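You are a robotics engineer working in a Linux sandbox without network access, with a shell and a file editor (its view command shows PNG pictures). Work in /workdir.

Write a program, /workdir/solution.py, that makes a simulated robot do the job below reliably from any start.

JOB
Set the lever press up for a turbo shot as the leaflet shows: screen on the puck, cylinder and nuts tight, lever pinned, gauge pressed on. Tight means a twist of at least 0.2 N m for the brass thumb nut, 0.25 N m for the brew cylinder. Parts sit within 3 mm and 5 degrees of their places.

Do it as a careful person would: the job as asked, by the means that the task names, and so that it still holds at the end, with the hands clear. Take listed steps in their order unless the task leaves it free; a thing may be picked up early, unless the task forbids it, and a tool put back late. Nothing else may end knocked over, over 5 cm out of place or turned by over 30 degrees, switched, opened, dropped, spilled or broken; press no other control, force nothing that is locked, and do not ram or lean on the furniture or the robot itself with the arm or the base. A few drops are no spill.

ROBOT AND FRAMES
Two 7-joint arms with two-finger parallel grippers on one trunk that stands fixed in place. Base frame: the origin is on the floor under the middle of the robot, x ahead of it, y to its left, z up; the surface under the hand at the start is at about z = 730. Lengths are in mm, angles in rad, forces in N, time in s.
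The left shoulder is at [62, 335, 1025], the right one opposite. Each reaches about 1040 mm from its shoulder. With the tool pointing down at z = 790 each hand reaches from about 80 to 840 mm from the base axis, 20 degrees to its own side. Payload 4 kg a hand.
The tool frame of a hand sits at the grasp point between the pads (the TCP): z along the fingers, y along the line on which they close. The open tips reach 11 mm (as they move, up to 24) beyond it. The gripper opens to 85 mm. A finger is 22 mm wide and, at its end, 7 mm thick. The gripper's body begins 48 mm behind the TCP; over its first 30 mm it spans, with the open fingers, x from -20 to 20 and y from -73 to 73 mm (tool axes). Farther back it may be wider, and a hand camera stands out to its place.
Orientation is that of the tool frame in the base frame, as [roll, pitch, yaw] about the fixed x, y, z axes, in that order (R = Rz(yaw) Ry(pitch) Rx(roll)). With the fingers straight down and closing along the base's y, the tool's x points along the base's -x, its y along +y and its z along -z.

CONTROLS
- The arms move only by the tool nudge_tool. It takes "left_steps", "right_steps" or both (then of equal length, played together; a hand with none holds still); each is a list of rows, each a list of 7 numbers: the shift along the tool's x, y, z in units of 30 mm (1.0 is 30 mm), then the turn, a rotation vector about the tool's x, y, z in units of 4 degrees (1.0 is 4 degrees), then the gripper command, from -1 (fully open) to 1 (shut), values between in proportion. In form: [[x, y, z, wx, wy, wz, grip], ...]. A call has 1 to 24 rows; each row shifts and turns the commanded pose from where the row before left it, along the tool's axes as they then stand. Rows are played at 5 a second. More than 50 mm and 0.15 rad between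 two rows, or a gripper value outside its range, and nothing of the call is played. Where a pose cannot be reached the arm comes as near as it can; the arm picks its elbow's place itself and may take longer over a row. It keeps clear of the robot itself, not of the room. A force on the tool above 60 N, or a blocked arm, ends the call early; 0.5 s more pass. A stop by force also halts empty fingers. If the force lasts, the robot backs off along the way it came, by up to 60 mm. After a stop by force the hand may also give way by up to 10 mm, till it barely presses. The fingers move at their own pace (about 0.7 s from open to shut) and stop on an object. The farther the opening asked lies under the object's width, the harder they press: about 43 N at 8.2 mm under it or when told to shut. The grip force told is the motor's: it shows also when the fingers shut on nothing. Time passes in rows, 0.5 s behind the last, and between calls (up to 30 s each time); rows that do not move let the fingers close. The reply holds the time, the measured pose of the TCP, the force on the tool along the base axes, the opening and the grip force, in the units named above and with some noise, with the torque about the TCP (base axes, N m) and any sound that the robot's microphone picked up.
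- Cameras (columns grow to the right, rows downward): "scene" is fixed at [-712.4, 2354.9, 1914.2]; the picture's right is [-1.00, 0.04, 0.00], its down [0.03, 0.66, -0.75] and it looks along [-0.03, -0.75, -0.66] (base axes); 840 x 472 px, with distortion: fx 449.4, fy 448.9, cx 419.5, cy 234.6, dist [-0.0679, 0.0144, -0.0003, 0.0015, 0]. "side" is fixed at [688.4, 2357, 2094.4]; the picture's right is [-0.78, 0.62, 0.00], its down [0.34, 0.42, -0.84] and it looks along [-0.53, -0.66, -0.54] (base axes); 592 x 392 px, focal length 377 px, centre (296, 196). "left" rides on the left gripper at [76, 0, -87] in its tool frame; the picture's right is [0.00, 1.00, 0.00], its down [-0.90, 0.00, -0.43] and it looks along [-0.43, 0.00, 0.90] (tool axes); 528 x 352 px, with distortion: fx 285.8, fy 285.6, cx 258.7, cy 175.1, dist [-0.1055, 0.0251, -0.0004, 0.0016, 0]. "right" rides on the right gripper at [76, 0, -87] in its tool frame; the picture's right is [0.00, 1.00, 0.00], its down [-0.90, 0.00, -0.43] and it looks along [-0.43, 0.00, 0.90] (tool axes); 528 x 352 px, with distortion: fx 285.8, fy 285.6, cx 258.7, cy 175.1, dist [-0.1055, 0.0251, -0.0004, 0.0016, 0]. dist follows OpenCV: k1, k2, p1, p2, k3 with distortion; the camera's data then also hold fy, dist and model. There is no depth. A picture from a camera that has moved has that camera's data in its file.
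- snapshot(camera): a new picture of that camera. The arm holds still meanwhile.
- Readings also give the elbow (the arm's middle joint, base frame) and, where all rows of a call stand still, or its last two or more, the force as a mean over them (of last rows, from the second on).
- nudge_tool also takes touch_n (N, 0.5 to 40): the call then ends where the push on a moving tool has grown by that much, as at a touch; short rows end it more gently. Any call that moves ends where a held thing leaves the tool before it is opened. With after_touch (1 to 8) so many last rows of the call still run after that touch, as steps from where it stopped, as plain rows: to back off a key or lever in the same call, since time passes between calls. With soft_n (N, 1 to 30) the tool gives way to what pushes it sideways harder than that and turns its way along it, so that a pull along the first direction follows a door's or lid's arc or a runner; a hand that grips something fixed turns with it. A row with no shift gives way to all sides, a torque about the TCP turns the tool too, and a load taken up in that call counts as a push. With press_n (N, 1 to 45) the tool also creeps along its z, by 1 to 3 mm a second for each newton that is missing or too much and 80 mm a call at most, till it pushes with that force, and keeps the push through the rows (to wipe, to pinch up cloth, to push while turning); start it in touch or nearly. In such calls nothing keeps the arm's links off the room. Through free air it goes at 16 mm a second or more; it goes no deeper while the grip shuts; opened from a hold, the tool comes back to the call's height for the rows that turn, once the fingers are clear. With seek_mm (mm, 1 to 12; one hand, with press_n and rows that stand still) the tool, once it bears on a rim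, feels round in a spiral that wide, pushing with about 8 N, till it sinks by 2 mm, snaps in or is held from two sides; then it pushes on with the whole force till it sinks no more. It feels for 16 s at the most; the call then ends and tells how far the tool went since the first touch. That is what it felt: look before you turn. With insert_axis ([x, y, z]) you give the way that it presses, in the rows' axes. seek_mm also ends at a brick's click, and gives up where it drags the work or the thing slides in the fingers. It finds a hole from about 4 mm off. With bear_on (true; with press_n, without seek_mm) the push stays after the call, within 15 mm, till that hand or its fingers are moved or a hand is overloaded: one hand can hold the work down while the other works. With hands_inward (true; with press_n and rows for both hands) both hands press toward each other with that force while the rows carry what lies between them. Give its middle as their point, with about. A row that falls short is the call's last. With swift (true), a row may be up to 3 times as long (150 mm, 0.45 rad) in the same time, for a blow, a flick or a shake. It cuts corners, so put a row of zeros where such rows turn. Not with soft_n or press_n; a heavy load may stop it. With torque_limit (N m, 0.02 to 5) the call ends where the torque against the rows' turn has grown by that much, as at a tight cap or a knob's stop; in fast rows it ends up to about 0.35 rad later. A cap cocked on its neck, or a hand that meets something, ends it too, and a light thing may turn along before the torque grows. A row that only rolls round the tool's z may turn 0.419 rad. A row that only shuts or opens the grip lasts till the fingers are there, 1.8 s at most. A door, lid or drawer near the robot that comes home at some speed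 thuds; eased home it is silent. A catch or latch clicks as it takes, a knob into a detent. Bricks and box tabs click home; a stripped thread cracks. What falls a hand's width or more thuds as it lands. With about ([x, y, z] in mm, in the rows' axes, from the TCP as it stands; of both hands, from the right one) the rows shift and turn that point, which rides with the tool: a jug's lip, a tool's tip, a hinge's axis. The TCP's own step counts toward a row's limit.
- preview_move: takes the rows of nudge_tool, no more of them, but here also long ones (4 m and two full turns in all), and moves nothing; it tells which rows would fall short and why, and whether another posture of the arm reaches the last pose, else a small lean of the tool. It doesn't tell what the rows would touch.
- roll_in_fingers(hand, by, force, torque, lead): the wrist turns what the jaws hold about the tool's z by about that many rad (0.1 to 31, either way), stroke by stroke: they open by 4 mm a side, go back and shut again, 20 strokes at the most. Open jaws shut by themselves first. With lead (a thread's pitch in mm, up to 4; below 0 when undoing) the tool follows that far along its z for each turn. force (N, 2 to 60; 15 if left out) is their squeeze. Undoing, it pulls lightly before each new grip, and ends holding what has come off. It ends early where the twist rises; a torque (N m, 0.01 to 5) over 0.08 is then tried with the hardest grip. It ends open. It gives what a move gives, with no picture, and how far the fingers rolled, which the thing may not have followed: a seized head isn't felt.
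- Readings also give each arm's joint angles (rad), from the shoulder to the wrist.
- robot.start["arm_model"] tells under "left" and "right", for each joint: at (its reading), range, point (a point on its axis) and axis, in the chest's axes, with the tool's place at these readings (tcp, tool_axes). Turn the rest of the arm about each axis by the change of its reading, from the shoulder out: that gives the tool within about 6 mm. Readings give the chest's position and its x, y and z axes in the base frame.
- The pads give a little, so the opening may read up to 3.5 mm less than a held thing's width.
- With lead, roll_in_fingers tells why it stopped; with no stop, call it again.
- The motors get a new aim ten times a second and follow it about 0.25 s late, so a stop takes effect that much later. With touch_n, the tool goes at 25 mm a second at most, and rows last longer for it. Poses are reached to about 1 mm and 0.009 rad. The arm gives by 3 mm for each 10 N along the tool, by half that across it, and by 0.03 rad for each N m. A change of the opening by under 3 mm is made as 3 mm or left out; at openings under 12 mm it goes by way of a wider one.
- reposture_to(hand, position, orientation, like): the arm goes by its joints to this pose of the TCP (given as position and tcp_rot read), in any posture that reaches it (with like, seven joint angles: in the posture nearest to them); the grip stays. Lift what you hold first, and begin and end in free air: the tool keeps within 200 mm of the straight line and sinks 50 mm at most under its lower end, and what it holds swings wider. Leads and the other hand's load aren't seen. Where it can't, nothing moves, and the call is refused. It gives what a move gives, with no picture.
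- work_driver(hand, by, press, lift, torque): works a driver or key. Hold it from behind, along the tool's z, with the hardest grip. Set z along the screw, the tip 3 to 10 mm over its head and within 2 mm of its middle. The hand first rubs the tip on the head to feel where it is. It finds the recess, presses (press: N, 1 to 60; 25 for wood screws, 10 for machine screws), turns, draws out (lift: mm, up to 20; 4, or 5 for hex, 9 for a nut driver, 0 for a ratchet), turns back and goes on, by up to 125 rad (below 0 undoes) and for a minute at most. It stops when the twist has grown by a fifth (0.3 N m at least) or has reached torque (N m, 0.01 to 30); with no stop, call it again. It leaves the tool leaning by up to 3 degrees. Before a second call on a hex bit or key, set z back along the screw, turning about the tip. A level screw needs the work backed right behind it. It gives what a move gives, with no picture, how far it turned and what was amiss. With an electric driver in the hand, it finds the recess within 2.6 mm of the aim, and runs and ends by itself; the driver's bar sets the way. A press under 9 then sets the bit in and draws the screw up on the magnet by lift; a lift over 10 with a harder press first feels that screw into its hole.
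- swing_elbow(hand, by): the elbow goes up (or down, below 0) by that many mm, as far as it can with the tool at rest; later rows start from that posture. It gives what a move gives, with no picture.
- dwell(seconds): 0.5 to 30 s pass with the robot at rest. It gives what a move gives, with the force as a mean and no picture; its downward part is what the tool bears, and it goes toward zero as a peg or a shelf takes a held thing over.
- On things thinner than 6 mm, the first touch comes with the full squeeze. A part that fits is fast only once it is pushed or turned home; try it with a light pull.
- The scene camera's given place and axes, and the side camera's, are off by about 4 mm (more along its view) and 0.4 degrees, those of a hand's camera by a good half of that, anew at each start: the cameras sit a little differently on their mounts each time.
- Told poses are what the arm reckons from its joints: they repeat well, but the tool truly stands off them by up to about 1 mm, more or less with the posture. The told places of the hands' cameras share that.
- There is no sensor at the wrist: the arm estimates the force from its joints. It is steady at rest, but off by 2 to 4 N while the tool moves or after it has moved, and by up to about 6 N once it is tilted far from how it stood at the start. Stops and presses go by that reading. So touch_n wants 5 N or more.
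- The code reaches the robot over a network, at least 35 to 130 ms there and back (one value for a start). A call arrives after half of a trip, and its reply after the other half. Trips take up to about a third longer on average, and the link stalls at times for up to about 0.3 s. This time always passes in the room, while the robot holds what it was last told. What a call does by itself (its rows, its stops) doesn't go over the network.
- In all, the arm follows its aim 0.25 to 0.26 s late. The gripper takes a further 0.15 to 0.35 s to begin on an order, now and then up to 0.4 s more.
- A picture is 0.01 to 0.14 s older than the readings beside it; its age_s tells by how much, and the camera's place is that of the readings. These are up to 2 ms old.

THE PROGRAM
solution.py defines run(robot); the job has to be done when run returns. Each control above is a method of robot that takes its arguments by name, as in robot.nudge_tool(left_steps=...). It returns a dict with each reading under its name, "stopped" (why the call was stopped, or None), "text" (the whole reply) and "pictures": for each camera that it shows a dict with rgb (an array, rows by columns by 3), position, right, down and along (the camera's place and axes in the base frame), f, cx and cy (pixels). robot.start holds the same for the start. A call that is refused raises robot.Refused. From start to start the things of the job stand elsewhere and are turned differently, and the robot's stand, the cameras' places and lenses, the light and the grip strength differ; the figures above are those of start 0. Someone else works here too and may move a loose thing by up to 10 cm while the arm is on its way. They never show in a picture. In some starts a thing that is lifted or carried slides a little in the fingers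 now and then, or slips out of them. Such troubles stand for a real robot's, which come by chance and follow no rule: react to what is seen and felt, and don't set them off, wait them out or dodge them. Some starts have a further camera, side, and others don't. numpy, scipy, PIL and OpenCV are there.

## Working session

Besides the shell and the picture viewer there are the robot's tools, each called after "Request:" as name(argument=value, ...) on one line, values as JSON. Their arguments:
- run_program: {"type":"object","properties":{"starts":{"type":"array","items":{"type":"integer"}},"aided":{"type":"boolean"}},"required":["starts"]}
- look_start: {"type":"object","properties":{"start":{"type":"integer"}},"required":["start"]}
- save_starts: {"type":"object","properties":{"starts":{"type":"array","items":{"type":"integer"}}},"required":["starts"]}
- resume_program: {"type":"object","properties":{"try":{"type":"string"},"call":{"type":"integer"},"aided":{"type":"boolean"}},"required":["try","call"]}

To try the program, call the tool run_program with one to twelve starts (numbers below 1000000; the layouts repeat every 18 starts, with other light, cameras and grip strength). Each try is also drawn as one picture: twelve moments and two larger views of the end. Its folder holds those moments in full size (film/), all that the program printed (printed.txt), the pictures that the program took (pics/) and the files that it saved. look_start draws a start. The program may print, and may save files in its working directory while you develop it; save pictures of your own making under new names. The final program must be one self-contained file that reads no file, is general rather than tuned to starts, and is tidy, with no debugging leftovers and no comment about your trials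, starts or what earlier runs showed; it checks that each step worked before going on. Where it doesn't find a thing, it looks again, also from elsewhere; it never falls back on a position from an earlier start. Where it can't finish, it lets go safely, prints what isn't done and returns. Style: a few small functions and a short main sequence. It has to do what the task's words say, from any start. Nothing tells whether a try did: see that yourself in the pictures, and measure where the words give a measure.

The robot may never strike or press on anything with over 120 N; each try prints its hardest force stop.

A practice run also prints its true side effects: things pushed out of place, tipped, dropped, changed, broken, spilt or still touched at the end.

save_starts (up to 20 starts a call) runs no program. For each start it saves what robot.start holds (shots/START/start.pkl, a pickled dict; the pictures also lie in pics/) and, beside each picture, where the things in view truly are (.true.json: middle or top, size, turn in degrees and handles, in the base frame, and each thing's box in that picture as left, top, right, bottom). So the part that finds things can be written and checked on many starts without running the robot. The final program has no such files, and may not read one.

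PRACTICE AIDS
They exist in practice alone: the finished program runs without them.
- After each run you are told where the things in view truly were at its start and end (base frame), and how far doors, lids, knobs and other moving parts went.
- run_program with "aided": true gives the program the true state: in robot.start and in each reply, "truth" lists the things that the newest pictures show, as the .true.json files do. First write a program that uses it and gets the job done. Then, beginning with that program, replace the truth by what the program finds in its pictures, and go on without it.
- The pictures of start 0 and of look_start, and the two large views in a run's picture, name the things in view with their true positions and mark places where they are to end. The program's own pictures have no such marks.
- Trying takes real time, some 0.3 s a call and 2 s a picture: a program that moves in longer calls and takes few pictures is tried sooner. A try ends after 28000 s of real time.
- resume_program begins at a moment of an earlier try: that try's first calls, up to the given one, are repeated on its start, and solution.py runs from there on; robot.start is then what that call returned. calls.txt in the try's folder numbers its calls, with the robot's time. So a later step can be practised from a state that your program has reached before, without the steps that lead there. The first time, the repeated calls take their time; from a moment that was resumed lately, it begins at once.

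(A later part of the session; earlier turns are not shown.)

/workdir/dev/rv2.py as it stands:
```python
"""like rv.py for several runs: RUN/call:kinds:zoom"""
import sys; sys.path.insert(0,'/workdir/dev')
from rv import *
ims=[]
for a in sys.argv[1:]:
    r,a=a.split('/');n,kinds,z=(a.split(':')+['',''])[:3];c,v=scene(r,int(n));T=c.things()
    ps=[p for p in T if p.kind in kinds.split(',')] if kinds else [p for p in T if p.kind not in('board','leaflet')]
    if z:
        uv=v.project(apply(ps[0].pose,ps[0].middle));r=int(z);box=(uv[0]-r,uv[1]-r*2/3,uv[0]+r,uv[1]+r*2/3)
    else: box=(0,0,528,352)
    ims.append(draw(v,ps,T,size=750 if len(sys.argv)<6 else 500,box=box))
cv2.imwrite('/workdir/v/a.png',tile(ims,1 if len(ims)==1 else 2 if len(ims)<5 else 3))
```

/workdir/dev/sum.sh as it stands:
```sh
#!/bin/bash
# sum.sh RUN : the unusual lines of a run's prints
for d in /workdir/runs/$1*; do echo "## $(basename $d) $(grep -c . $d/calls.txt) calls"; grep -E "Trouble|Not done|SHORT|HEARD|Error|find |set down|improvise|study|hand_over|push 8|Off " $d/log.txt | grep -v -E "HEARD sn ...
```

Request:
run_program(starts=[65,81,83,79,75,86,99,179], aided=true)

```text
start 65: the program ran to its end; ended at 1183 s after 533 calls; force stops 0; side effects: none; picture: runs/044_start65/film.png
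truly, at the start (base frame, mm): press base middle [462.0, 5.0, 822.0], turned -90.0 degrees; slim scale middle [365.0, 190.0, 747.0], turned -90.0 degrees; shot glass middle [344.0, 384.0, 771.0], turned 66.0 degrees; walnut pillar middle [565.0, 380.0, 795.0], turned -90.0 degrees; walnut pillar middle [565.0, 318.0, 795.0], turned -90.0 degrees; red press bridge middle [475.0, 285.0, 805.0], turned -90.0 degrees; press portafilter middle [388.0, -170.0, 762.0], turned -90.0 degrees; tamped basket middle [316.0, -270.0, 752.0], turned 19.0 degrees; small puck screen middle [345.0, -357.0, 753.0], turned -90.0 degrees; press piston middle [482.0, -409.0, 783.0], turned 76.0 degrees; press lever middle [572.0, -209.0, 759.0], turned -90.0 degrees; hinge pin middle [600.0, 42.0, 748.0], turned -132.0 degrees; brass thumb nut middle [617.0, 401.0, 744.0], turned 38.0 degrees; brass thumb nut middle [340.0, 97.0, 747.0], turned -113.0 degrees; brew cylinder middle [497.0, -271.0, 768.0], turned -134.0 degrees; pressure gauge middle [595.0, -361.0, 751.0], turned 89.0 degrees
truly, at the end (base frame, mm): press base middle [462.0, 5.0, 822.0], turned -90.0 degrees; slim scale middle [457.0, 6.0, 771.0], turned -90.0 degrees; shot glass middle [471.0, 6.0, 810.0], turned 7.0 degrees; walnut pillar middle [469.0, -95.0, 819.0], turned -135.0 degrees; walnut pillar middle [470.0, 105.0, 819.0], turned -75.0 degrees; red press bridge middle [470.0, 5.0, 931.0], turned -90.0 degrees; press portafilter middle [417.0, 6.0, 886.0], turned -91.0 degrees; small puck screen middle [471.0, 5.0, 905.0], turned -45.0 degrees; press piston middle [471.0, 5.0, 956.0], turned 135.0 degrees; press lever middle [471.0, -39.0, 979.0], turned -90.0 degrees; hinge pin middle [466.0, 60.0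, 981.0], turned -90.0 degrees; brass thumb nut middle [470.0, -95.0, 893.0], turned 35.0 degrees; brass thumb nut middle [470.0, 105.0, 893.0], turned -128.0 degrees; brew cylinder middle [471.0, 5.0, 929.0], turned -113.0 degrees; pressure gauge middle [471.0, 5.0, 1002.0], turned -89.0 degrees; red towel middle [395.0, 600.0, 749.0], its own corners [[416.0, 623.0, 731.0], [459.0, 500.0, 732.0], [418.0, 493.0, 731.0], [295.0, 660.0, 731.0]], 32% lying open

start 81: the program ran to its end; ended at 1993 s after 818 calls; force stops 0; side effects: none; picture: runs/044_start81/film.png
truly, at the start (base frame, mm): press base middle [545.0, 57.0, 822.0], turned -88.0 degrees; slim scale middle [414.0, 235.0, 747.0], turned -65.0 degrees; shot glass middle [448.0, 363.0, 771.0], turned 149.0 degrees; walnut pillar middle [635.0, 436.0, 795.0], turned -88.0 degrees; walnut pillar middle [638.0, 374.0, 795.0], turned -88.0 degrees; red press bridge middle [549.0, 337.0, 805.0], turned -88.0 degrees; press portafilter middle [477.0, -120.0, 762.0], turned -88.0 degrees; tamped basket middle [414.0, -231.0, 752.0], turned 172.0 degrees; small puck screen middle [441.0, -309.0, 753.0], turned -88.0 degrees; press piston middle [520.0, -347.0, 783.0], turned 172.0 degrees; press lever middle [712.0, -122.0, 741.0], turned -88.0 degrees; hinge pin middle [443.0, 136.0, 748.0], turned 33.0 degrees; brass thumb nut middle [450.0, 439.0, 747.0], turned 80.0 degrees; brass thumb nut middle [382.0, 141.0, 747.0], turned -115.0 degrees; brew cylinder middle [538.0, -215.0, 768.0], turned -88.0 degrees; pressure gauge middle [661.0, -370.0, 742.0], turned 86.0 degrees
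truly, at the end (base frame, mm): press base middle [545.0, 57.0, 822.0], turned -88.0 degrees; slim scale middle [540.0, 56.0, 771.0], turned -88.0 degrees; shot glass middle [554.0, 58.0, 810.0], turned 137.0 degrees; walnut pillar middle [556.0, -42.0, 819.0], turned -147.0 degrees; walnut pillar middle [549.0, 157.0, 819.0], turned -145.0 degrees; red press bridge middle [552.0, 57.0, 931.0], turned -88.0 degrees; press portafilter middle [499.0, 56.0, 886.0], turned -89.0 degrees; press piston middle [552.0, 58.0, 956.0], turned -156.0 degrees; press lever middle [481.0, -142.0, 751.0], turned -58.0 degrees; hinge pin middle [411.0, 127.0, 748.0], turned 122.0 degrees; brass thumb nut middle [556.0, -43.0, 893.0], turned 5.0 degrees; brass thumb nut middle [550.0, 157.0, 893.0], turned -155.0 degrees; brew cylinder middle [553.0, 57.0, 929.0], turned -65.0 degrees; pressure gauge middle [661.0, -370.0, 742.0], turned 86.0 degrees; red towel middle [495.0, 650.0, 749.0], its own corners [[516.0, 672.0, 731.0], [559.0, 550.0, 732.0], [518.0, 543.0, 731.0], [395.0, 710.0, 731.0]], 32% lying open
Not done: lever and pin, gauge

start 83: the program ran to its end; ended at 1160 s after 511 calls; force stops 0; side effects: none; picture: runs/044_start83/film.png
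truly, at the start (base frame, mm): press base middle [462.0, 5.0, 822.0], turned -90.0 degrees; slim scale middle [365.0, 190.0, 747.0], turned -90.0 degrees; shot glass middle [344.0, 384.0, 771.0], turned 66.0 degrees; walnut pillar middle [565.0, 380.0, 795.0], turned -90.0 degrees; walnut pillar middle [565.0, 318.0, 795.0], turned -90.0 degrees; red press bridge middle [475.0, 285.0, 805.0], turned -90.0 degrees; press portafilter middle [388.0, -170.0, 762.0], turned -90.0 degrees; tamped basket middle [316.0, -270.0, 752.0], turned 19.0 degrees; small puck screen middle [345.0, -357.0, 753.0], turned -90.0 degrees; press piston middle [482.0, -409.0, 783.0], turned 76.0 degrees; press lever middle [572.0, -209.0, 759.0], turned -90.0 degrees; hinge pin middle [600.0, 42.0, 748.0], turned -132.0 degrees; brass thumb nut middle [617.0, 401.0, 744.0], turned 38.0 degrees; brass thumb nut middle [340.0, 97.0, 747.0], turned -113.0 degrees; brew cylinder middle [497.0, -271.0, 768.0], turned -134.0 degrees; pressure gauge middle [595.0, -361.0, 751.0], turned 89.0 degrees
truly, at the end (base frame, mm): press base middle [462.0, 6.0, 822.0], turned -90.0 degrees; slim scale middle [459.0, 6.0, 771.0], turned -90.0 degrees; shot glass middle [471.0, 7.0, 810.0], turned 6.0 degrees; walnut pillar middle [469.0, -94.0, 819.0], turned -135.0 degrees; walnut pillar middle [471.0, 106.0, 819.0], turned -76.0 degrees; red press bridge middle [470.0, 6.0, 931.0], turned -90.0 degrees; press portafilter middle [415.0, 6.0, 886.0], turned -91.0 degrees; tamped basket middle [469.0, 5.0, 898.0], turned 15.0 degrees; small puck screen middle [469.0, 5.0, 905.0], turned -46.0 degrees; press piston middle [469.0, 5.0, 956.0], turned 135.0 degrees; press lever middle [468.0, -39.0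, 979.0], turned -91.0 degrees; hinge pin middle [465.0, 60.0, 981.0], turned -90.0 degrees; brass thumb nut middle [470.0, 106.0, 893.0], turned 48.0 degrees; brass thumb nut middle [470.0, -94.0, 893.0], turned -141.0 degrees; brew cylinder middle [469.0, 5.0, 929.0], turned -112.0 degrees; pressure gauge middle [469.0, 5.0, 1002.0], turned -90.0 degrees

start 79: the program ran to its end; ended at 1390 s after 625 calls; force stops 0; side effects: none; picture: runs/044_start79/film.png
truly, at the start (base frame, mm): press base middle [509.0, 7.0, 822.0], turned -91.0 degrees; slim scale middle [654.0, 25.0, 747.0], turned -172.0 degrees; shot glass middle [354.0, 241.0, 771.0], turned 2.0 degrees; walnut pillar middle [617.0, 380.0, 795.0], turned -91.0 degrees; walnut pillar middle [616.0, 318.0, 795.0], turned -91.0 degrees; red press bridge middle [506.0, 321.0, 803.0], turned 75.0 degrees; press portafilter middle [432.0, -167.0, 762.0], turned -91.0 degrees; tamped basket middle [371.0, -260.0, 752.0], turned -169.0 degrees; small puck screen middle [386.0, -353.0, 753.0], turned -91.0 degrees; press piston middle [475.0, -491.0, 748.0], turned -167.0 degrees; press lever middle [615.0, -209.0, 759.0], turned -91.0 degrees; hinge pin middle [361.0, 57.0, 748.0], turned 59.0 degrees; brass thumb nut middle [405.0, 364.0, 747.0], turned 67.0 degrees; brass thumb nut middle [549.0, 166.0, 747.0], turned 150.0 degrees; brew cylinder middle [556.0, -263.0, 768.0], turned -179.0 degrees; pressure gauge middle [574.0, -409.0, 751.0], turned 162.0 degrees
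truly, at the end (base frame, mm): press base middle [509.0, 7.0, 822.0], turned -91.0 degrees; slim scale middle [504.0, 8.0, 771.0], turned -91.0 degrees; shot glass middle [517.0, 8.0, 810.0], turned -14.0 degrees; walnut pillar middle [514.0, -93.0, 819.0], turned -137.0 degrees; walnut pillar middle [519.0, 107.0, 819.0], turned -77.0 degrees; red press bridge middle [516.0, 7.0, 931.0], turned -91.0 degrees; press portafilter middle [462.0, 8.0, 886.0], turned -90.0 degrees; tamped basket middle [516.0, 8.0, 898.0], turned -136.0 degrees; press piston middle [516.0, 8.0, 956.0], turned -16.0 degrees; press lever middle [516.0, -38.0, 979.0], turned -91.0 degrees; hinge pin middle [513.0, 61.0, 981.0], turned -91.0 degrees; brass thumb nut middle [515.0, -93.0, 893.0], turned 4.0 degrees; brass thumb nut middle [518.0, 107.0, 893.0], turned 58.0 degrees; brew cylinder middle [516.0, 8.0, 929.0], turned -160.0 degrees; pressure gauge middle [516.0, 8.0, 1002.0], turned -90.0 degrees; red towel middle [445.0, 600.0, 749.0], its own corners [[466.0, 623.0, 731.0], [509.0, 500.0, 732.0], [468.0, 493.0, 731.0], [345.0, 660.0, 731.0]], 32% lying open

start 75: the program ran to its end; ended at 1924 s after 798 calls; force stops 0; side effects: none; picture: runs/044_start75/film.png
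truly, at the start (base frame, mm): press base middle [462.0, -79.0, 822.0], turned -91.0 degrees; slim scale middle [303.0, 53.0, 747.0], turned -15.0 degrees; shot glass middle [328.0, 241.0, 771.0], turned 13.0 degrees; walnut pillar middle [569.0, 295.0, 795.0], turned -91.0 degrees; walnut pillar middle [569.0, 233.0, 795.0], turned -91.0 degrees; red press bridge middle [440.0, 212.0, 801.0], turned 83.0 degrees; press portafilter middle [386.0, -253.0, 762.0], turned -91.0 degrees; tamped basket middle [342.0, -348.0, 752.0], turned -91.0 degrees; small puck screen middle [341.0, -440.0, 753.0], turned -91.0 degrees; press piston middle [467.0, -451.0, 783.0], turned 105.0 degrees; press lever middle [641.0, -312.0, 742.0], turned -76.0 degrees; brass thumb nut middle [541.0, 145.0, 747.0], turned 44.0 degrees; brass thumb nut middle [572.0, 67.0, 747.0], turned 118.0 degrees; brew cylinder middle [464.0, -353.0, 768.0], turned -99.0 degrees; pressure gauge middle [528.0, -490.0, 751.0], turned -4.0 degrees; press leaflet middle [755.0, 154.0, 863.0], turned -83.0 degrees
truly, at the end (base frame, mm): press base middle [462.0, -79.0, 822.0], turned -91.0 degrees; slim scale middle [459.0, -80.0, 771.0], turned -91.0 degrees; shot glass middle [469.0, -80.0, 810.0], turned -18.0 degrees; walnut pillar middle [468.0, -178.0, 819.0], turned -137.0 degrees; walnut pillar middle [471.0, 21.0, 819.0], turned -77.0 degrees; red press bridge middle [470.0, -80.0, 931.0], turned -91.0 degrees; press portafilter middle [416.0, -78.0, 886.0], turned -92.0 degrees; tamped basket middle [470.0, -80.0, 898.0], turned -46.0 degrees; small puck screen middle [470.0, -80.0, 905.0], turned -29.0 degrees; press piston middle [470.0, -80.0, 956.0], turned 149.0 degrees; press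 lever middle [417.0, 86.0, 751.0], turned 180.0 degrees; hinge pin middle [421.0, 88.0, 769.0], turned -91.0 degrees; brass thumb nut middle [469.0, -179.0, 893.0], turned -3.0 degrees; brass thumb nut middle [471.0, 21.0, 893.0], turned 117.0 degrees; brew cylinder middle [470.0, -80.0, 929.0], turned -64.0 degrees; pressure gauge middle [528.0, -490.0, 751.0], turned -4.0 degrees
Not done: lever and pin, gauge

start 86: the program ran to its end; ended at 1114 s after 482 calls; force stops 0; side effects: none; picture: runs/044_start86/film.png
truly, at the start (base frame, mm): press base middle [520.0, -91.0, 822.0], turned -91.0 degrees; slim scale middle [395.0, 0.0, 747.0], turned -160.0 degrees; shot glass middle [443.0, 206.0, 771.0], turned -57.0 degrees; walnut pillar middle [632.0, 281.0, 795.0], turned -91.0 degrees; walnut pillar middle [631.0, 219.0, 795.0], turned -91.0 degrees; red press bridge middle [540.0, 188.0, 805.0], turned -91.0 degrees; press portafilter middle [442.0, -265.0, 762.0], turned -91.0 degrees; tamped basket middle [369.0, -355.0, 752.0], turned -79.0 degrees; small puck screen middle [395.0, -451.0, 753.0], turned -91.0 degrees; press piston middle [497.0, -504.0, 783.0], turned 143.0 degrees; press lever middle [695.0, -373.0, 747.0], turned 176.0 degrees; hinge pin middle [698.0, -143.0, 738.0], turned -176.0 degrees; brass thumb nut middle [557.0, 336.0, 743.0], turned 143.0 degrees; brass thumb nut middle [630.0, 42.0, 747.0], turned -30.0 degrees; brew cylinder middle [497.0, -363.0, 768.0], turned -91.0 degrees; pressure gauge middle [596.0, -493.0, 751.0], turned -174.0 degrees
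truly, at the end (base frame, mm): press base middle [521.0, -91.0, 822.0], turned -91.0 degrees; slim scale middle [516.0, -90.0, 771.0], turned -91.0 degrees; shot glass middle [528.0, -92.0, 810.0], turned -88.0 degrees; walnut pillar middle [526.0, -191.0, 819.0], turned -137.0 degrees; walnut pillar middle [531.0, 9.0, 819.0], turned -78.0 degrees; red press bridge middle [529.0, -91.0, 931.0], turned -92.0 degrees; press portafilter middle [474.0, -89.0, 886.0], turned -92.0 degrees; tamped basket middle [528.0, -91.0, 898.0], turned -35.0 degrees; press piston middle [529.0, -91.0, 956.0], turned -173.0 degrees; press lever middle [527.0, -136.0, 979.0], turned -91.0 degrees; hinge pin middle [525.0, -37.0, 981.0], turned 88.0 degrees; brass thumb nut middle [531.0, 9.0, 893.0], turned -70.0 degrees; brew cylinder middle [528.0, -91.0, 929.0], turned -57.0 degrees; pressure gauge middle [529.0, -91.0, 1002.0], turned -92.0 degrees; red towel middle [445.0, 500.0, 749.0], its own corners [[466.0, 523.0, 731.0], [509.0, 400.0, 732.0], [468.0, 393.0, 731.0], [345.0, 560.0, 731.0]], 32% lying open

start 99: the program ran to its end; ended at 1237 s after 503 calls; force stops 0; side effects: none; picture: runs/044_start99/film.png
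truly, at the start (base frame, mm): press base middle [545.0, 57.0, 822.0], turned -88.0 degrees; slim scale middle [414.0, 235.0, 747.0], turned -65.0 degrees; shot glass middle [448.0, 363.0, 771.0], turned 149.0 degrees; walnut pillar middle [635.0, 436.0, 795.0], turned -88.0 degrees; walnut pillar middle [637.0, 374.0, 795.0], turned -88.0 degrees; red press bridge middle [549.0, 338.0, 805.0], turned -88.0 degrees; press portafilter middle [478.0, -120.0, 762.0], turned -88.0 degrees; tamped basket middle [414.0, -231.0, 752.0], turned 172.0 degrees; small puck screen middle [441.0, -308.0, 753.0], turned -88.0 degrees; press piston middle [520.0, -347.0, 783.0], turned 172.0 degrees; press lever middle [712.0, -122.0, 741.0], turned -88.0 degrees; hinge pin middle [443.0, 137.0, 748.0], turned 33.0 degrees; brass thumb nut middle [450.0, 439.0, 747.0], turned 80.0 degrees; brass thumb nut middle [382.0, 141.0, 747.0], turned -115.0 degrees; brew cylinder middle [538.0, -215.0, 768.0], turned -88.0 degrees; pressure gauge middle [661.0, -370.0, 742.0], turned 86.0 degrees
truly, at the end (base frame, mm): press base middle [546.0, 58.0, 822.0], turned -88.0 degrees; slim scale middle [542.0, 59.0, 771.0], turned -88.0 degrees; shot glass middle [553.0, 59.0, 810.0], turned 136.0 degrees; walnut pillar middle [557.0, -42.0, 819.0], turned -165.0 degrees; walnut pillar middle [551.0, 159.0, 819.0], turned -146.0 degrees; red press bridge middle [554.0, 58.0, 931.0], turned -88.0 degrees; press portafilter middle [500.0, 57.0, 886.0], turned -89.0 degrees; press piston middle [554.0, 58.0, 956.0], turned -156.0 degrees; press lever middle [555.0, 13.0, 979.0], turned -88.0 degrees; hinge pin middle [548.0, 112.0, 981.0], turned -89.0 degrees; brass thumb nut middle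 [557.0, -42.0, 893.0], turned 5.0 degrees; brass thumb nut middle [551.0, 158.0, 893.0], turned -158.0 degrees; brew cylinder middle [554.0, 58.0, 929.0], turned -66.0 degrees; pressure gauge middle [554.0, 58.0, 1002.0], turned -83.0 degrees; red towel middle [495.0, 650.0, 749.0], its own corners [[516.0, 673.0, 731.0], [559.0, 550.0, 732.0], [518.0, 543.0, 731.0], [395.0, 710.0, 731.0]], 32% lying open

start 179: the program ran to its end; ended at 1073 s after 479 calls; force stops 0; side effects: none; picture: runs/044_start179/film.png
truly, at the start (base frame, mm): press base middle [413.0, -92.0, 822.0], turned -91.0 degrees; slim scale middle [276.0, -29.0, 747.0], turned -30.0 degrees; shot glass middle [335.0, 234.0, 771.0], turned -43.0 degrees; walnut pillar middle [524.0, 281.0, 795.0], turned -91.0 degrees; walnut pillar middle [523.0, 219.0, 795.0], turned -91.0 degrees; red press bridge middle [432.0, 188.0, 805.0], turned -91.0 degrees; press portafilter middle [335.0, -265.0, 762.0], turned -91.0 degrees; tamped basket middle [290.0, -359.0, 752.0], turned -91.0 degrees; small puck screen middle [288.0, -451.0, 753.0], turned -91.0 degrees; press piston middle [388.0, -460.0, 783.0], turned -91.0 degrees; press lever middle [518.0, -309.0, 759.0], turned -91.0 degrees; hinge pin middle [226.0, 126.0, 738.0], turned -179.0 degrees; brass thumb nut middle [338.0, 114.0, 747.0], turned -30.0 degrees; brass thumb nut middle [557.0, -7.0, 747.0], turned -170.0 degrees; brew cylinder middle [390.0, -364.0, 768.0], turned -91.0 degrees; pressure gauge middle [324.0, -522.0, 742.0], turned -157.0 degrees
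truly, at the end (base frame, mm): press base middle [413.0, -92.0, 822.0], turned -92.0 degrees; slim scale middle [408.0, -92.0, 771.0], turned -91.0 degrees; shot glass middle [421.0, -93.0, 810.0], turned -75.0 degrees; walnut pillar middle [417.0, -191.0, 819.0], turned -153.0 degrees; walnut pillar middle [424.0, 7.0, 819.0], turned -93.0 degrees; red press bridge middle [421.0, -91.0, 931.0], turned -92.0 degrees; press portafilter middle [367.0, -90.0, 886.0], turned -92.0 degrees; press piston middle [421.0, -91.0, 956.0], turned -48.0 degrees; press lever middle [419.0, -137.0, 979.0], turned -92.0 degrees; hinge pin middle [418.0, -37.0, 981.0], turned 88.0 degrees; brass thumb nut middle [424.0, 8.0, 893.0], turned -50.0 degrees; brass thumb nut middle [417.0, -192.0, 893.0], turned 172.0 degrees; brew cylinder middle [421.0, -92.0, 929.0], turned -54.0 degrees; pressure gauge middle [421.0, -91.0, 1002.0], turned -95.0 degrees; red towel middle [345.0, 500.0, 749.0], its own corners [[366.0, 522.0, 731.0], [409.0, 400.0, 732.0], [368.0, 393.0, 731.0], [245.0, 560.0, 731.0]], 32% lying open; cream tray middle [610.0, 520.0, 745.0], turned 0.0 degrees
```

```bash
cd /workdir; W=150 N=16 bash dev/sum.sh 044
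```

```text
## 044_start179 479 calls
 43  121 push 8 {'seek_mm': 4} moved [-1.8 -0.4  0.4]
Trouble: the basket is not as it was thought to lie.
305  694 find 1s missing [] [('basket', 348, -284, 752, 0)] true [[(348, -284, 752, 0)]]
313  714 study basket [ 348. -284.  752.] True m=0.75 [ 348. -284.  752.] e=(0.3 -0.2 -0.2) t0/0 true [(348, -284, 752, 0)] cpu 7
402  898 improvise pin tilt 0 ('right', np.float64(2.0), 42, 'lean 0->0') cpu 6
417  938 set down pin [374.  74. 748.] cpu 1
449 1019 push 8 {'seek_mm': 4} moved [27.5 -1.8  0.7]
## 044_start65 533 calls
 43  118 push 8 {'seek_mm': 4} moved [-2.2  0.9 -2.1]
 44  135 push 8 {'seek_mm': 4} moved [-0.5 -1.  -0.5]
236  518 improvise nut tilt 34 ('left', np.float64(2.7), 27.5, 'lean 14->34') cpu 5
253  562 set down nut [450. 171. 747.] cpu 3
323  743    HEARD thud
Trouble: the portafilter slipped out of the fingers.
333  761 find 3s missing [] [('portafilter', 363, -169, 763, 0)] true [[(363, -170, 762, 0)]]
341  778 study portafilter [ 363. -169.  763.] True m=0.53 [ 364. -170.  763.] e=(0.1 0.4 1.0) y-0.2 t0/0 true [(363, -170, 762, 0)] cpu 25
Trouble: the screen is not as it was thought to lie.
386  883 find 1s missing [] [('screen', 344, -356, 753, 2)] true [[(345, -357, 753, 0)]]
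395  904 study screen [ 344. -356.  753.] True m=0.59 [ 345. -357.  753.] e=(0.2 0.1 0.4) t0/0 true [(345, -357, 753, 0)] cpu 4
501 1125 push 8 {'seek_mm': 4} moved [ 8.2 -0.2  0.5]
## 044_start75 798 calls
 46  136 push 8 {'seek_mm': 4} moved [ 1.4 -1.3 -0.8]
 96  247 push 8 {'seek_mm': 4} moved [  2.3  -2.6 -78.7]
 97  264 push 8 {'seek_mm': 4} moved [-0.3  1.  -4.7]
281  698 set down pin [421.  88. 748.] cpu 1
387  908 improvise lever tilt 31 ('right', np.float64(2.4), 22, 'lean 4->27') cpu 5
402  944 set down lever [ 477. -273.  751.] cpu 1
Trouble: the lever is not as it was thought to lie.
423  988 set down pin [421.  88. 748.] cpu 1
431 1001 find 2s missing [] [('lever', 477, -274, 751, 0)] true [[(479, -275, 751, 180)]]
438 1016 study lever [ 477. -274.  751.] True m=0.65 [ 477. -274.  751.] e=(-0.8 1.1 -0.2) y+0.4 t0/180 true [(479, -275, 751, 180)] cpu 16
Trouble: the lever does not lie level at the hinge.
478 1129 set down lever [421.  88. 751.] cpu 2
485 1144 set down pin [422. 148. 748.] cpu 1
Trouble: the lever does not lie level at the hinge.
525 1250 set down lever [421.  88. 751.] cpu 2
533 1267 set down pin [422. 148. 748.] cpu 1
## 044_start79 625 calls
 39   95    HEARD thud
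Trouble: the scale slipped out of the fingers.
 48  115 find 5s missing [] [('scale', 660, 27, 747, 15)] true [[(660, 27, 747, 15)]]
 56  142 study scale [660.  27. 747.] True m=0.71 [660.  26. 746.] e=(0.2 -0.6 -0.4) y+0.1 t15/15 true [(660, 27, 747, 15)] cpu 22
 69  204 push 8 {'seek_mm': 4} moved [-0.2 -6.2 -0.3]
 74  212 Off 2 0 scale 6.3mm 4.9deg m=0.74 [ 0.  -6.1  1.4] seat e=(-0.7 5.0 -2.5) y-1.9 t0/4
 76  215 Off 3 0 scale 6.4mm 5.0deg m=0.76 [-0.1 -6.1  1.7] seat e=(-0.6 5.0 -2.5) y-1.9 t0/4
 76  215 Off 3 6 scale 6.4mm 5.1deg m=0.76 [-0.2 -6.2  1.7] seat e=(-0.6 5.0 -2.5) y-1.9 t0/4
Trouble: the scale sits askew.
 91  259 push 8 {'seek_mm': 4} moved [-0.1  1.4 -2.3]
 92  266 push 8 {'seek_mm': 4} moved [-2.2  0.1 -0.2]
Trouble: the bridge is not as it was thought to lie.
159  397 find 2s missing [] [('bridge', 467, 274, 797, 0)] true [[(467, 274, 797, 0)]]
167  415 study bridge [467. 274. 797.] True m=0.70 [467. 274. 797.] e=(-0.3 -0.3 -0.4) y-0.5 t0/0 true [(467, 274, 797, 0)] cpu 34
375  872 Off 2 0 nut 0.8mm 1.1deg m=0.52 [ 0.6 -0.2 -0.6] seat e=(-0.5 -0.0 0.0) t0/0
394  916 set down pin [378.  84. 748.] cpu 1
## 044_start81 818 calls
 43  123 push 8 {'seek_mm': 4} moved [-1.1 -1.4  0.4]
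 77  199 push 8 {'seek_mm': 4} moved [ -1.3   0.7 -25.9]
382  857 improvise lever tilt 13 None cpu 5
Trouble: no hand can take the lever as it lies.
389  873 find 4s missing [] [('lever', 710, -120, 741, 12)] true [[(712, -122, 741, 158)]]
397  893 study lever [ 710. -120.  741.] True m=0.60 [ 711. -120.  740.] e=(-0.7 0.8 -0.9) y-0.2 t10/158 true [(712, -122, 741, 158)] cpu 21
397  893 improvise lever tilt 10 ('right', np.float64(4.8), 22, 'lean 1->11') cpu 5
413  953 set down lever [ 479. -140.  751.] cpu 1
413  953 improvise pin tilt 0 ('right', np.float64(2.6), 42, 'lean 4->4') cpu 7
428  992 set down pin [409. 128. 748.] cpu 1
Trouble: the fingers missed the lever.
455 1048 set down pin [409. 128. 748.] cpu 1
483 1090 find 30s missing [] [('lever', 478, -140, 751, 0), ('gauge', 660, -371, 742, 0), ('pin', 409, 128, 748, 0)] true [[(481, -142, 751, 158)], [(
491 1135 study lever [ 478. -140.  751.] True m=0.51 [ 478. -140.  751.] e=(-2.1 1.0 -0.2) y+1.0 t0/158 true [(481, -142, 751, 158)] cpu 15
509 1186 set down pin [408. 158. 748.] cpu 1
Trouble: the fingers missed the lever.
## 044_start83 511 calls
 43  114 push 8 {'seek_mm': 4} moved [-0.2  2.3 -3.9]
100  231 Off 2 0 pillar 0.8mm 0.7deg m=0.64 [-0.2 -0.6 -0.4] seat e=(0.2 0.1 0.0) t0/0
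Trouble: the nut is not as it was thought to lie.
124  289 improvise nut tilt 36 ('left', np.float64(1.4), 27.5, 'lean 8->30') cpu 6
140  328 set down nut [420. 200. 747.] cpu 1
153  360 push 8 {'seek_mm': 4} moved [-0.9 -1.8 -9.8]
273  606 find 1s missing [] [('nut', 326, 33, 747, 0)] true [[(470, 105, 893, 0), (326, 32, 747, 0)]]
281  624 study nut [326.  33. 747.] True m=0.76 [326.  32. 747.] e=(-0.2 0.4 0.0) t0/0 true [(470, 105, 893, 0), (326, 32, 747, 0)] cpu 5
477 1090 push 8 {'seek_mm': 4} moved [28.5 -2.5 -2. ]
486 1105 Off 2 0 lever 1.5mm 1.0deg m=0.59 [0.1 0.3 1.5] seat e=(-0.1 -0.7 -1.6) y-0.3 t2/2
## 044_start86 482 calls
 43  123 push 8 {'seek_mm': 4} moved [-1.3  1.7  0.3]
219  523 set down nut [422.  76. 747.] cpu 1
Trouble: the portafilter is not as it was thought to lie.
288  700 find 2s missing [] [('portafilter', 496, -283, 762, 0)] true [[(495, -283, 762, 0)]]
295  714 study portafilter [ 496. -283.  762.] True m=0.55 [ 496. -284.  762.] e=(0.1 -0.6 0.0) y-0.2 t0/0 true [(495, -283, 762, 0)] cpu 24
418  982 set down pin [422.  46. 748.] cpu 2
## 044_start99 503 calls
 43  124 push 8 {'seek_mm': 4} moved [0.4 0.4 0. ]
 96  250 push 8 {'seek_mm': 4} moved [  1.3   0.5 -54.8]
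371  880 improvise lever tilt 14 ('right', np.float64(4.8), 22, 'lean 1->14') cpu 6
376  898    SHORT ['right hand out of reach, approached as far as the arm can: row 2 (row 2: the arm is stretched; short by 7.0 mm and 0.087 rad)']
379  907    SHORT ['right hand out of reach, approached as far as the arm can: row 5 (row 5: joint 6 at its end (1 is at the shoulder); short by 6.0 m
Trouble: the right hand did not arrive (None).
380  908 improvise lever tilt 2 None cpu 4
Trouble: no hand can take the lever as it lies.
387  925 find 5s missing [] [('lever', 711, -119, 740, 12)] true [[(712, -122, 741, 158)]]
395  946 study lever [ 711. -119.  740.] True m=0.63 [ 711. -119.  740.] e=(-0.9 1.8 -1.0) y-0.1 t10/158 true [(712, -122, 741, 158)] cpu 21
395  946 improvise lever tilt 10 ('right', np.float64(5.5), 22, 'lean 1->11') cpu 4
Trouble: there is no room to grip the lever.
400  983 improvise lever tilt 23 ('right', np.float64(4.9), 22, 'lean 2->21') cpu 5
416 1023 set down lever [ 479. -140.  751.] cpu 1
416 1023 improvise pin tilt 0 ('left', np.float64(2.7), 42, 'lean 6->6') cpu 6
433 1068 set down pin [409. 158. 748.] cpu 1
```

```bash
cd /workdir && awk '$1>=382 && $1<=530 || /^Trouble/' runs/044_start81/log.txt | grep -v -E " plan | hinge lever" | cut -c1-150 | head -60; echo; awk '$1>=385 && $1<=530 || /^Trouble/' runs/044_start75/log.txt | grep -v -E " plan | hinge lever"| cut -c1-150 | head -50
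```

```text
382  857 improvise lever tilt 13 None cpu 5
Trouble: no hand can take the lever as it lies.
389  873 find 4s missing [] [('lever', 710, -120, 741, 12)] true [[(712, -122, 741, 158)]]
397  893 study lever [ 710. -120.  741.] True m=0.60 [ 711. -120.  740.] e=(-0.7 0.8 -0.9) y-0.2 t10/158 true [(712, -122, 741, 158)] cpu 21
397  893 improvise lever tilt 10 ('right', np.float64(4.8), 22, 'lean 1->11') cpu 5
401  926 examine lever m=0.58 d=3.8/10.2 e=(-2.4 1.1 -4.4) y+0.1 t2/158
405  934 took w=21.9
408  942 load m=0.45 d= [-0.4  0.3 -0.8] [-0.  -0.6  0. ] e=(-2.4 1.2 -4.8) y+0.1 t1/155
410  946 advance left=-2.5 xyz [-0.3  0.1 -2.5] F [ 0. -0.  6.]
413  953 set down lever [ 479. -140.  751.] cpu 1
413  953 improvise pin tilt 0 ('right', np.float64(2.6), 42, 'lean 4->4') cpu 7
417  969 examine pin m=0.48 d=1.5/1.7 e=(-0.4 0.9 -0.2) t0/0
421  976 took w=42.0
423  980 load m=0.52 d= [-0.5  0.3 -0.2] [0.1 0.1 0. ] e=(0.3 -0.2 0.3) t0/0
425  984 advance left=0.1 xyz [0.3 0.3 0.1] F [1. 1. 2.]
428  992 set down pin [409. 128. 748.] cpu 1
432  999 examine pin m=0.47 d=1.2/1.3 e=(0.1 1.1 -0.2) t0/0
436 1006 took w=15.6
442 1021 examine lever m=0.45 d=1.1/0.1 e=(-1.3 -0.1 -0.2) y+1.2 t0/158
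Trouble: the fingers missed the lever.
450 1038 load m=0.38 d= [-0.5  0.1 -0.2] [-0.   0.2 -0. ] e=(-0.9 1.5 -0.1) t0/0
452 1042 advance left=0.1 xyz [-0.3 -0.2  0.1] F [-1. -0.  1.]
455 1048 set down pin [409. 128. 748.] cpu 1
483 1090 find 30s missing [] [('lever', 478, -140, 751, 0), ('gauge', 660, -371, 742, 0), ('pin', 409, 128, 748, 0)] true [[(481, -142, 751, 158)], [(
491 1135 study lever [ 478. -140.  751.] True m=0.51 [ 478. -140.  751.] e=(-2.1 1.0 -0.2) y+1.0 t0/158 true [(481, -142, 751, 158)] cpu 15
495 1160 examine pin m=0.49 d=1.6/1.8 e=(0.2 0.1 -0.2) t0/0
499 1167 took w=15.6
501 1171 load m=0.37 d= [-0.1 -0.2 -0.1] [ 0.  -0.1  0.1] e=(-0.2 0.1 -0.7) t0/2
503 1175 advance left=-0.1 xyz [-0.4  0.1 -0.1] F [-1. -0.  7.]
509 1186 set down pin [408. 158. 748.] cpu 1
513 1192 examine pin m=0.48 d=0.4/1.5 e=(0.6 1.3 -0.2) t0/0
517 1200 took w=15.6
523 1214 examine lever m=0.44 d=1.5/0.0 e=(-0.8 0.1 -0.2) y+1.0 t0/158
Trouble: the fingers missed the lever.
Trouble: the fingers missed the lever.
Trouble: the fingers missed the lever.
Trouble: the fingers missed the lever.
Trouble: the fingers missed the lever.
Trouble: the lever does not lie level at the hinge.
Trouble: the lever does not lie level at the hinge.

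386  903 press True m=0.57 d= [-0.5 -0.4  0. ] 0.1 base e=(-1.2 0.2 -0.5) y+0.2 t0/0 cpu 0.6
386  903 misfit piston 0.5mm 0.5deg m=0.50 [ 0.4 -0.1  0.3] seat e=(-0.7 1.1 0.0) t0/0
386  903 ===== 17 hinge_lever pics 69 cpu 92
387  908 improvise lever tilt 31 ('right', np.float64(2.4), 22, 'lean 4->27') cpu 5
391  922 examine lever m=0.66 d=1.4/1.5 e=(-0.1 2.9 0.4) y+0.2 t29/150
395  929 took w=22.0
397  933 load m=0.57 d= [-0.2 -0.2  0.1] [-0.2 -0.1  0.2] e=(-0.8 0.5 0.9) y+0.4 t6/173
399  938 advance left=0.6 xyz [-0.1 -0.3  0.6] F [-0.  3.  0.]
402  944 set down lever [ 477. -273.  751.] cpu 1
406  950 examine pin m=0.43 d=3.0/3.7 e=(0.9 -0.8 -0.2) t0/0
410  958 took w=15.5
Trouble: the lever is not as it was thought to lie.
418  978 load m=0.38 d= [-0.7  0.  -0.3] [0.  0.2 0.2] e=(0.6 -0.1 0.5) t0/1
420  982 advance left=0.3 xyz [ 0.5 -0.1  0.3] F [1. 0. 0.]
423  988 set down pin [421.  88. 748.] cpu 1
431 1001 find 2s missing [] [('lever', 477, -274, 751, 0)] true [[(479, -275, 751, 180)]]
438 1016 study lever [ 477. -274.  751.] True m=0.65 [ 477. -274.  751.] e=(-0.8 1.1 -0.2) y+0.4 t0/180 true [(479, -275, 751, 180)] cpu 16
442 1040 examine pin m=0.41 d=1.6/1.7 e=(1.9 -0.7 -0.2) t0/0
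446 1047 took w=15.5
451 1058 examine lever m=0.60 d=0.3/0.0 e=(-0.5 0.9 -0.2) y+0.4 t0/180
455 1066 took w=22.5
457 1071 load m=0.41 d= [-0.3 -0.1  0. ] [-0.1  0.2 -0.1] e=(0.0 1.9 0.3) y+0.5 t0/180
457 1071 press True m=0.55 d= [1.5 0.3 0. ] -1.2 bridge e=(0.8 1.4 -0.4) y-1.0 t0/0 cpu 0.4
459 1077 advance left=1.7 xyz [ 0.1 -0.2  1.7] F [2. 1. 1.]
462 1087 view True el 50
463 1087 press True m=0.45 d= [-1.3 -1.4  0. ] 1.1 bridge e=(-0.5 -0.0 -0.4) y+0.1 t0/0 cpu 0.5
463 1087 hinge off [-3.7  2.8 13.5] [ 0.1  8.4 -1.3] m=0.39 e=(0.5 4.8 1.1) y-0.2 t8/171
465 1089 press True m=0.46 d= [-0.2 -0.2  0. ] -0.0 bridge e=(-0.7 -0.3 -0.4) y+0.1 t0/0 cpu 0.5
Trouble: the lever does not lie level at the hinge.
472 1114 load m=0.56 d= [-0.9  0.2  4.9] [  0.6 -16.6  -0.3] e=(3.0 0.4 -0.3) y+0.6 t17/163
474 1118 advance left=-1.2 xyz [-0.5  0.6 -1.2] F [-2.  1.  4.]
478 1129 set down lever [421.  88. 751.] cpu 2
480 1134 load m=0.36 d= [-0.4  0.  -0.2] [0.  0.2 0.1] e=(3.3 -1.1 1.2) t0/2
482 1138 advance left=1.3 xyz [0.2 0.1 1.3] F [ 1. -1. -1.]
485 1144 set down pin [422. 148. 748.] cpu 1
489 1152 examine pin m=0.41 d=2.2/0.6 e=(0.9 0.3 -0.2) t0/0
493 1160 took w=15.5
498 1172 examine lever m=0.64 d=2.6/0.1 e=(-0.2 0.1 -0.2) y+0.3 t0/180
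502 1180 took w=22.5
506 1193 load m=0.43 d= [-0.  -0.1  0.1] [-0.   0.4 -0.1] e=(0.2 1.7 0.8) y+0.3 t0/180
506 1193 press True m=0.54 d= [1.3 1.6 0. ] -1.1 bridge e=(0.6 1.3 -0.4) y-1.1 t0/0 cpu 0.4
508 1199 advance left=1.2 xyz [ 0.4 -0.3  1.2] F [ 0. -0.  1.]
511 1209 view True el 50
512 1209 press True m=0.44 d= [-1.3 -1.5  0. ] 1.2 bridge e=(-0.7 -0.2 -0.4) y+0.1 t0/0 cpu 0.5
Trouble: the lever does not lie level at the hinge.
519 1234 load m=0.57 d= [-0.8  0.1  3.6] [  0.4 -13.7  -0.1] e=(1.7 0.5 0.3) y+0.4 t14/167
521 1239 advance left=-0.4 xyz [ 0.3 -0.1 -0.4] F [-2.  2.  1.]
525 1250 set down lever [421.  88. 751.] cpu 2
527 1255 load m=0.37 d= [0.2 0.  0.2] [ 0.  -0.   0.1] e=(1.7 -0.0 -0.2) t0/0
529 1259 advance left=-0.4 xyz [-0.5 -0.2 -0.4] F [ 1. -1. -1.]
```

```bash
cd /workdir && cat dev/rv.py; (ulimit -v 3000000; timeout 200 python3 dev/rv2.py 044_start75/457:lever,bridge 044_start75/506:lever,bridge 043_start83/440:lever,bridge 043_start70/462:lever,bridge)
```

```text
"""python3 dev/rv.py RUN call[:kinds][:zoom] ... -> v/a.png ; pictures of a wrapped run with the state (before that look) drawn in"""
import sys; sys.path.insert(0,'/workdir/dev')
from data import *
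import wrap
def rundir(r): return glob.glob(f'/workdir/runs/{r}*')[0] if not r.startswith('/') else r
@functools.lru_cache(1)
def loadrun(r):
    d=rundir(r);L=readlog(d);ST={};f=open(d+'/states.pkl','rb')
    while True:
        try: s=pickle.load(f);ST[s['n']+1]=s
        except EOFError: break
    return L,ST
AM=pickle.load(open('/workdir/shots/71/start.pkl','rb'))['arm_model']
@functools.cache
def woods(r):
    import load
    H,V=getviews(rundir(r));shots.cache_clear();f=load.fit;load.fit=lambda *a:0
    for h in H.values(): load.calibrate(h,V[:12])
    load.fit=f;return [H['left'].wood,H['right'].wood]
def scene(r,n,at_call=None):
    """cell and view of call n"""
    L,ST=loadrun(r);last=next(x for name,k,x in L[n::-1] if 'left_position' in x)
    class R: start=dict(last,arm_model=AM)
    c=Cell(R);st=ST[at_call or n]
    for p,(k,pose,seat,ls) in zip(c.parts,st['parts']): p.pose,p.seat,p.last_seen=pose,seat,ls
    for h,m,(l,hold,g,w) in zip(c.hands,st['mounts'],st['hands']): h.mount=m;h.load=None if l is None else c.parts[l];h.hold=hold;h.grasp=g and Grasp(*g);h.width=w
    for h,w in zip(c.hands,st.get('woods') or woods(r)): h.wood=w
    side=L[n][1]['camera'];h=c.hands[side=='right'];v=View(h,L[n][2]['pictures'][side]);v.name=str(n);v.truth=L[n][2].get('truth')
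    return c,v
if __name__=='__main__':
    ims=[]
    for a in sys.argv[2:]:
        n,kinds,z=(a.split(':')+['',''])[:3];c,v=scene(sys.argv[1],int(n));T=c.things()
        ps=[p for p in T if p.kind in kinds.split(',')] if kinds else [p for p in T if p.kind not in('board','leaflet')]
        if z:
            uv=v.project(apply(ps[0].pose,ps[0].middle));r=int(z);box=(uv[0]-r,uv[1]-r*2/3,uv[0]+r,uv[1]+r*2/3)
        else: box=(0,0,528,352)
        ims.append(draw(v,ps if kinds!='-' else [],T,size=750,box=box))
    cv2.imwrite('/workdir/v/a.png',tile(ims,2 if len(ims)>1 else 1))
```

View /workdir/v/a.png

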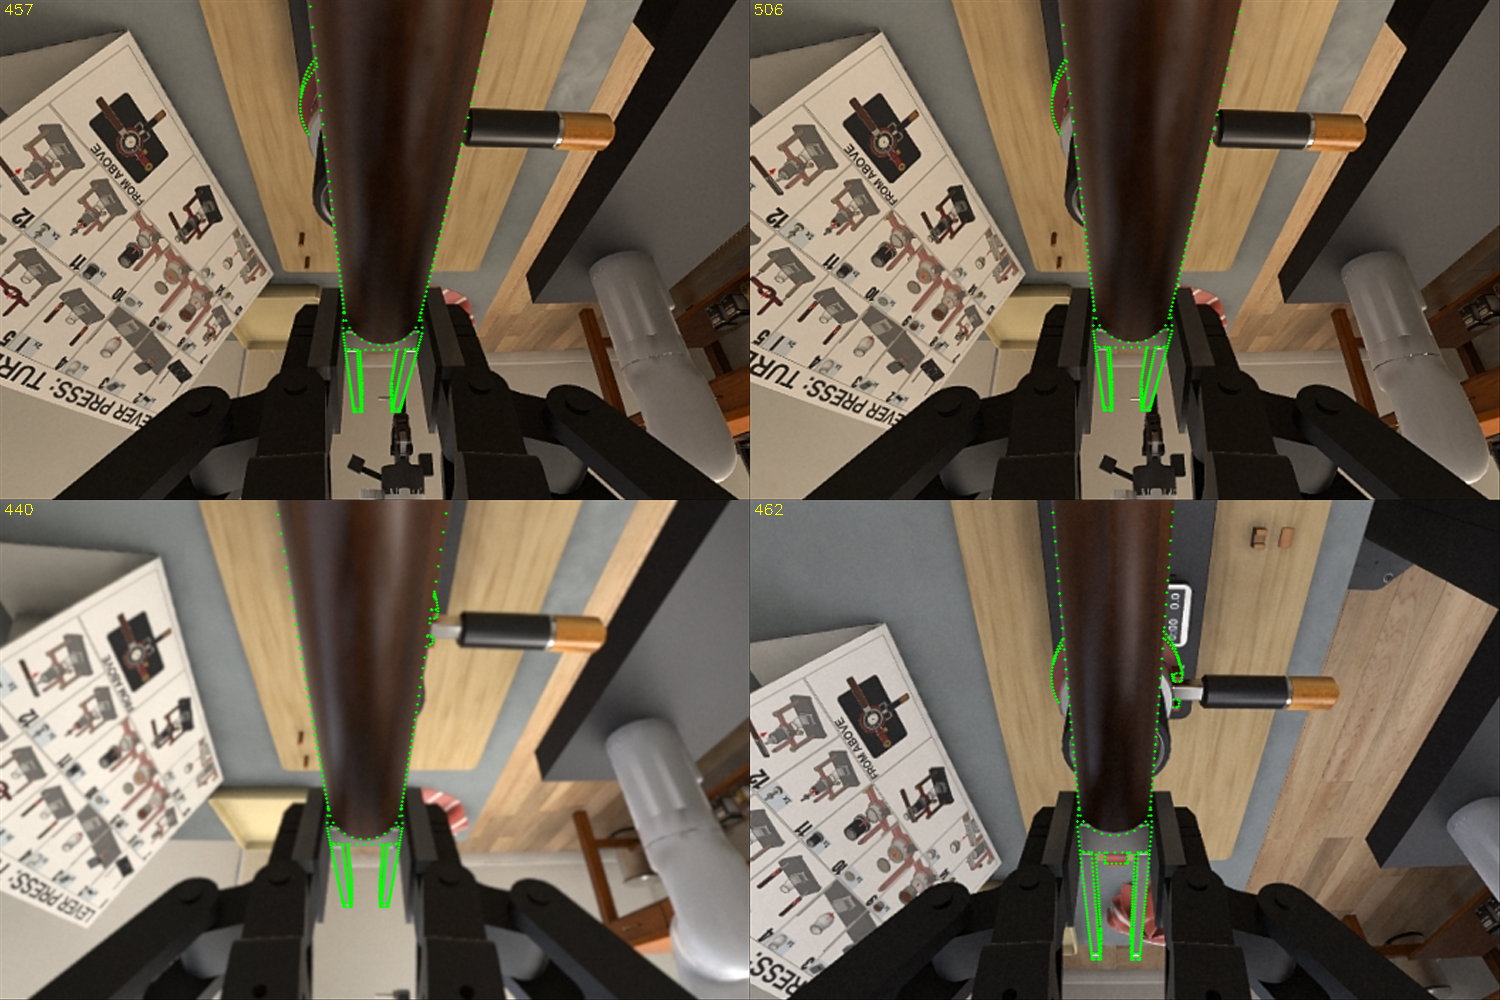

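```bash
cd /workdir; ls; wc -l src/*.py
```

```text
dev
pics
runs
shots
solution.py
src
start0
v
   78 src/a_base.py
  145 src/b_solid.py
  138 src/c_parts.py
  189 src/d_hand.py
  127 src/e_cell.py
  177 src/f_grasps.py
  217 src/g_view.py
  201 src/h_search.py
  183 src/i_look.py
  330 src/j_moves.py
  193 src/k_job.py
 1978 total
```

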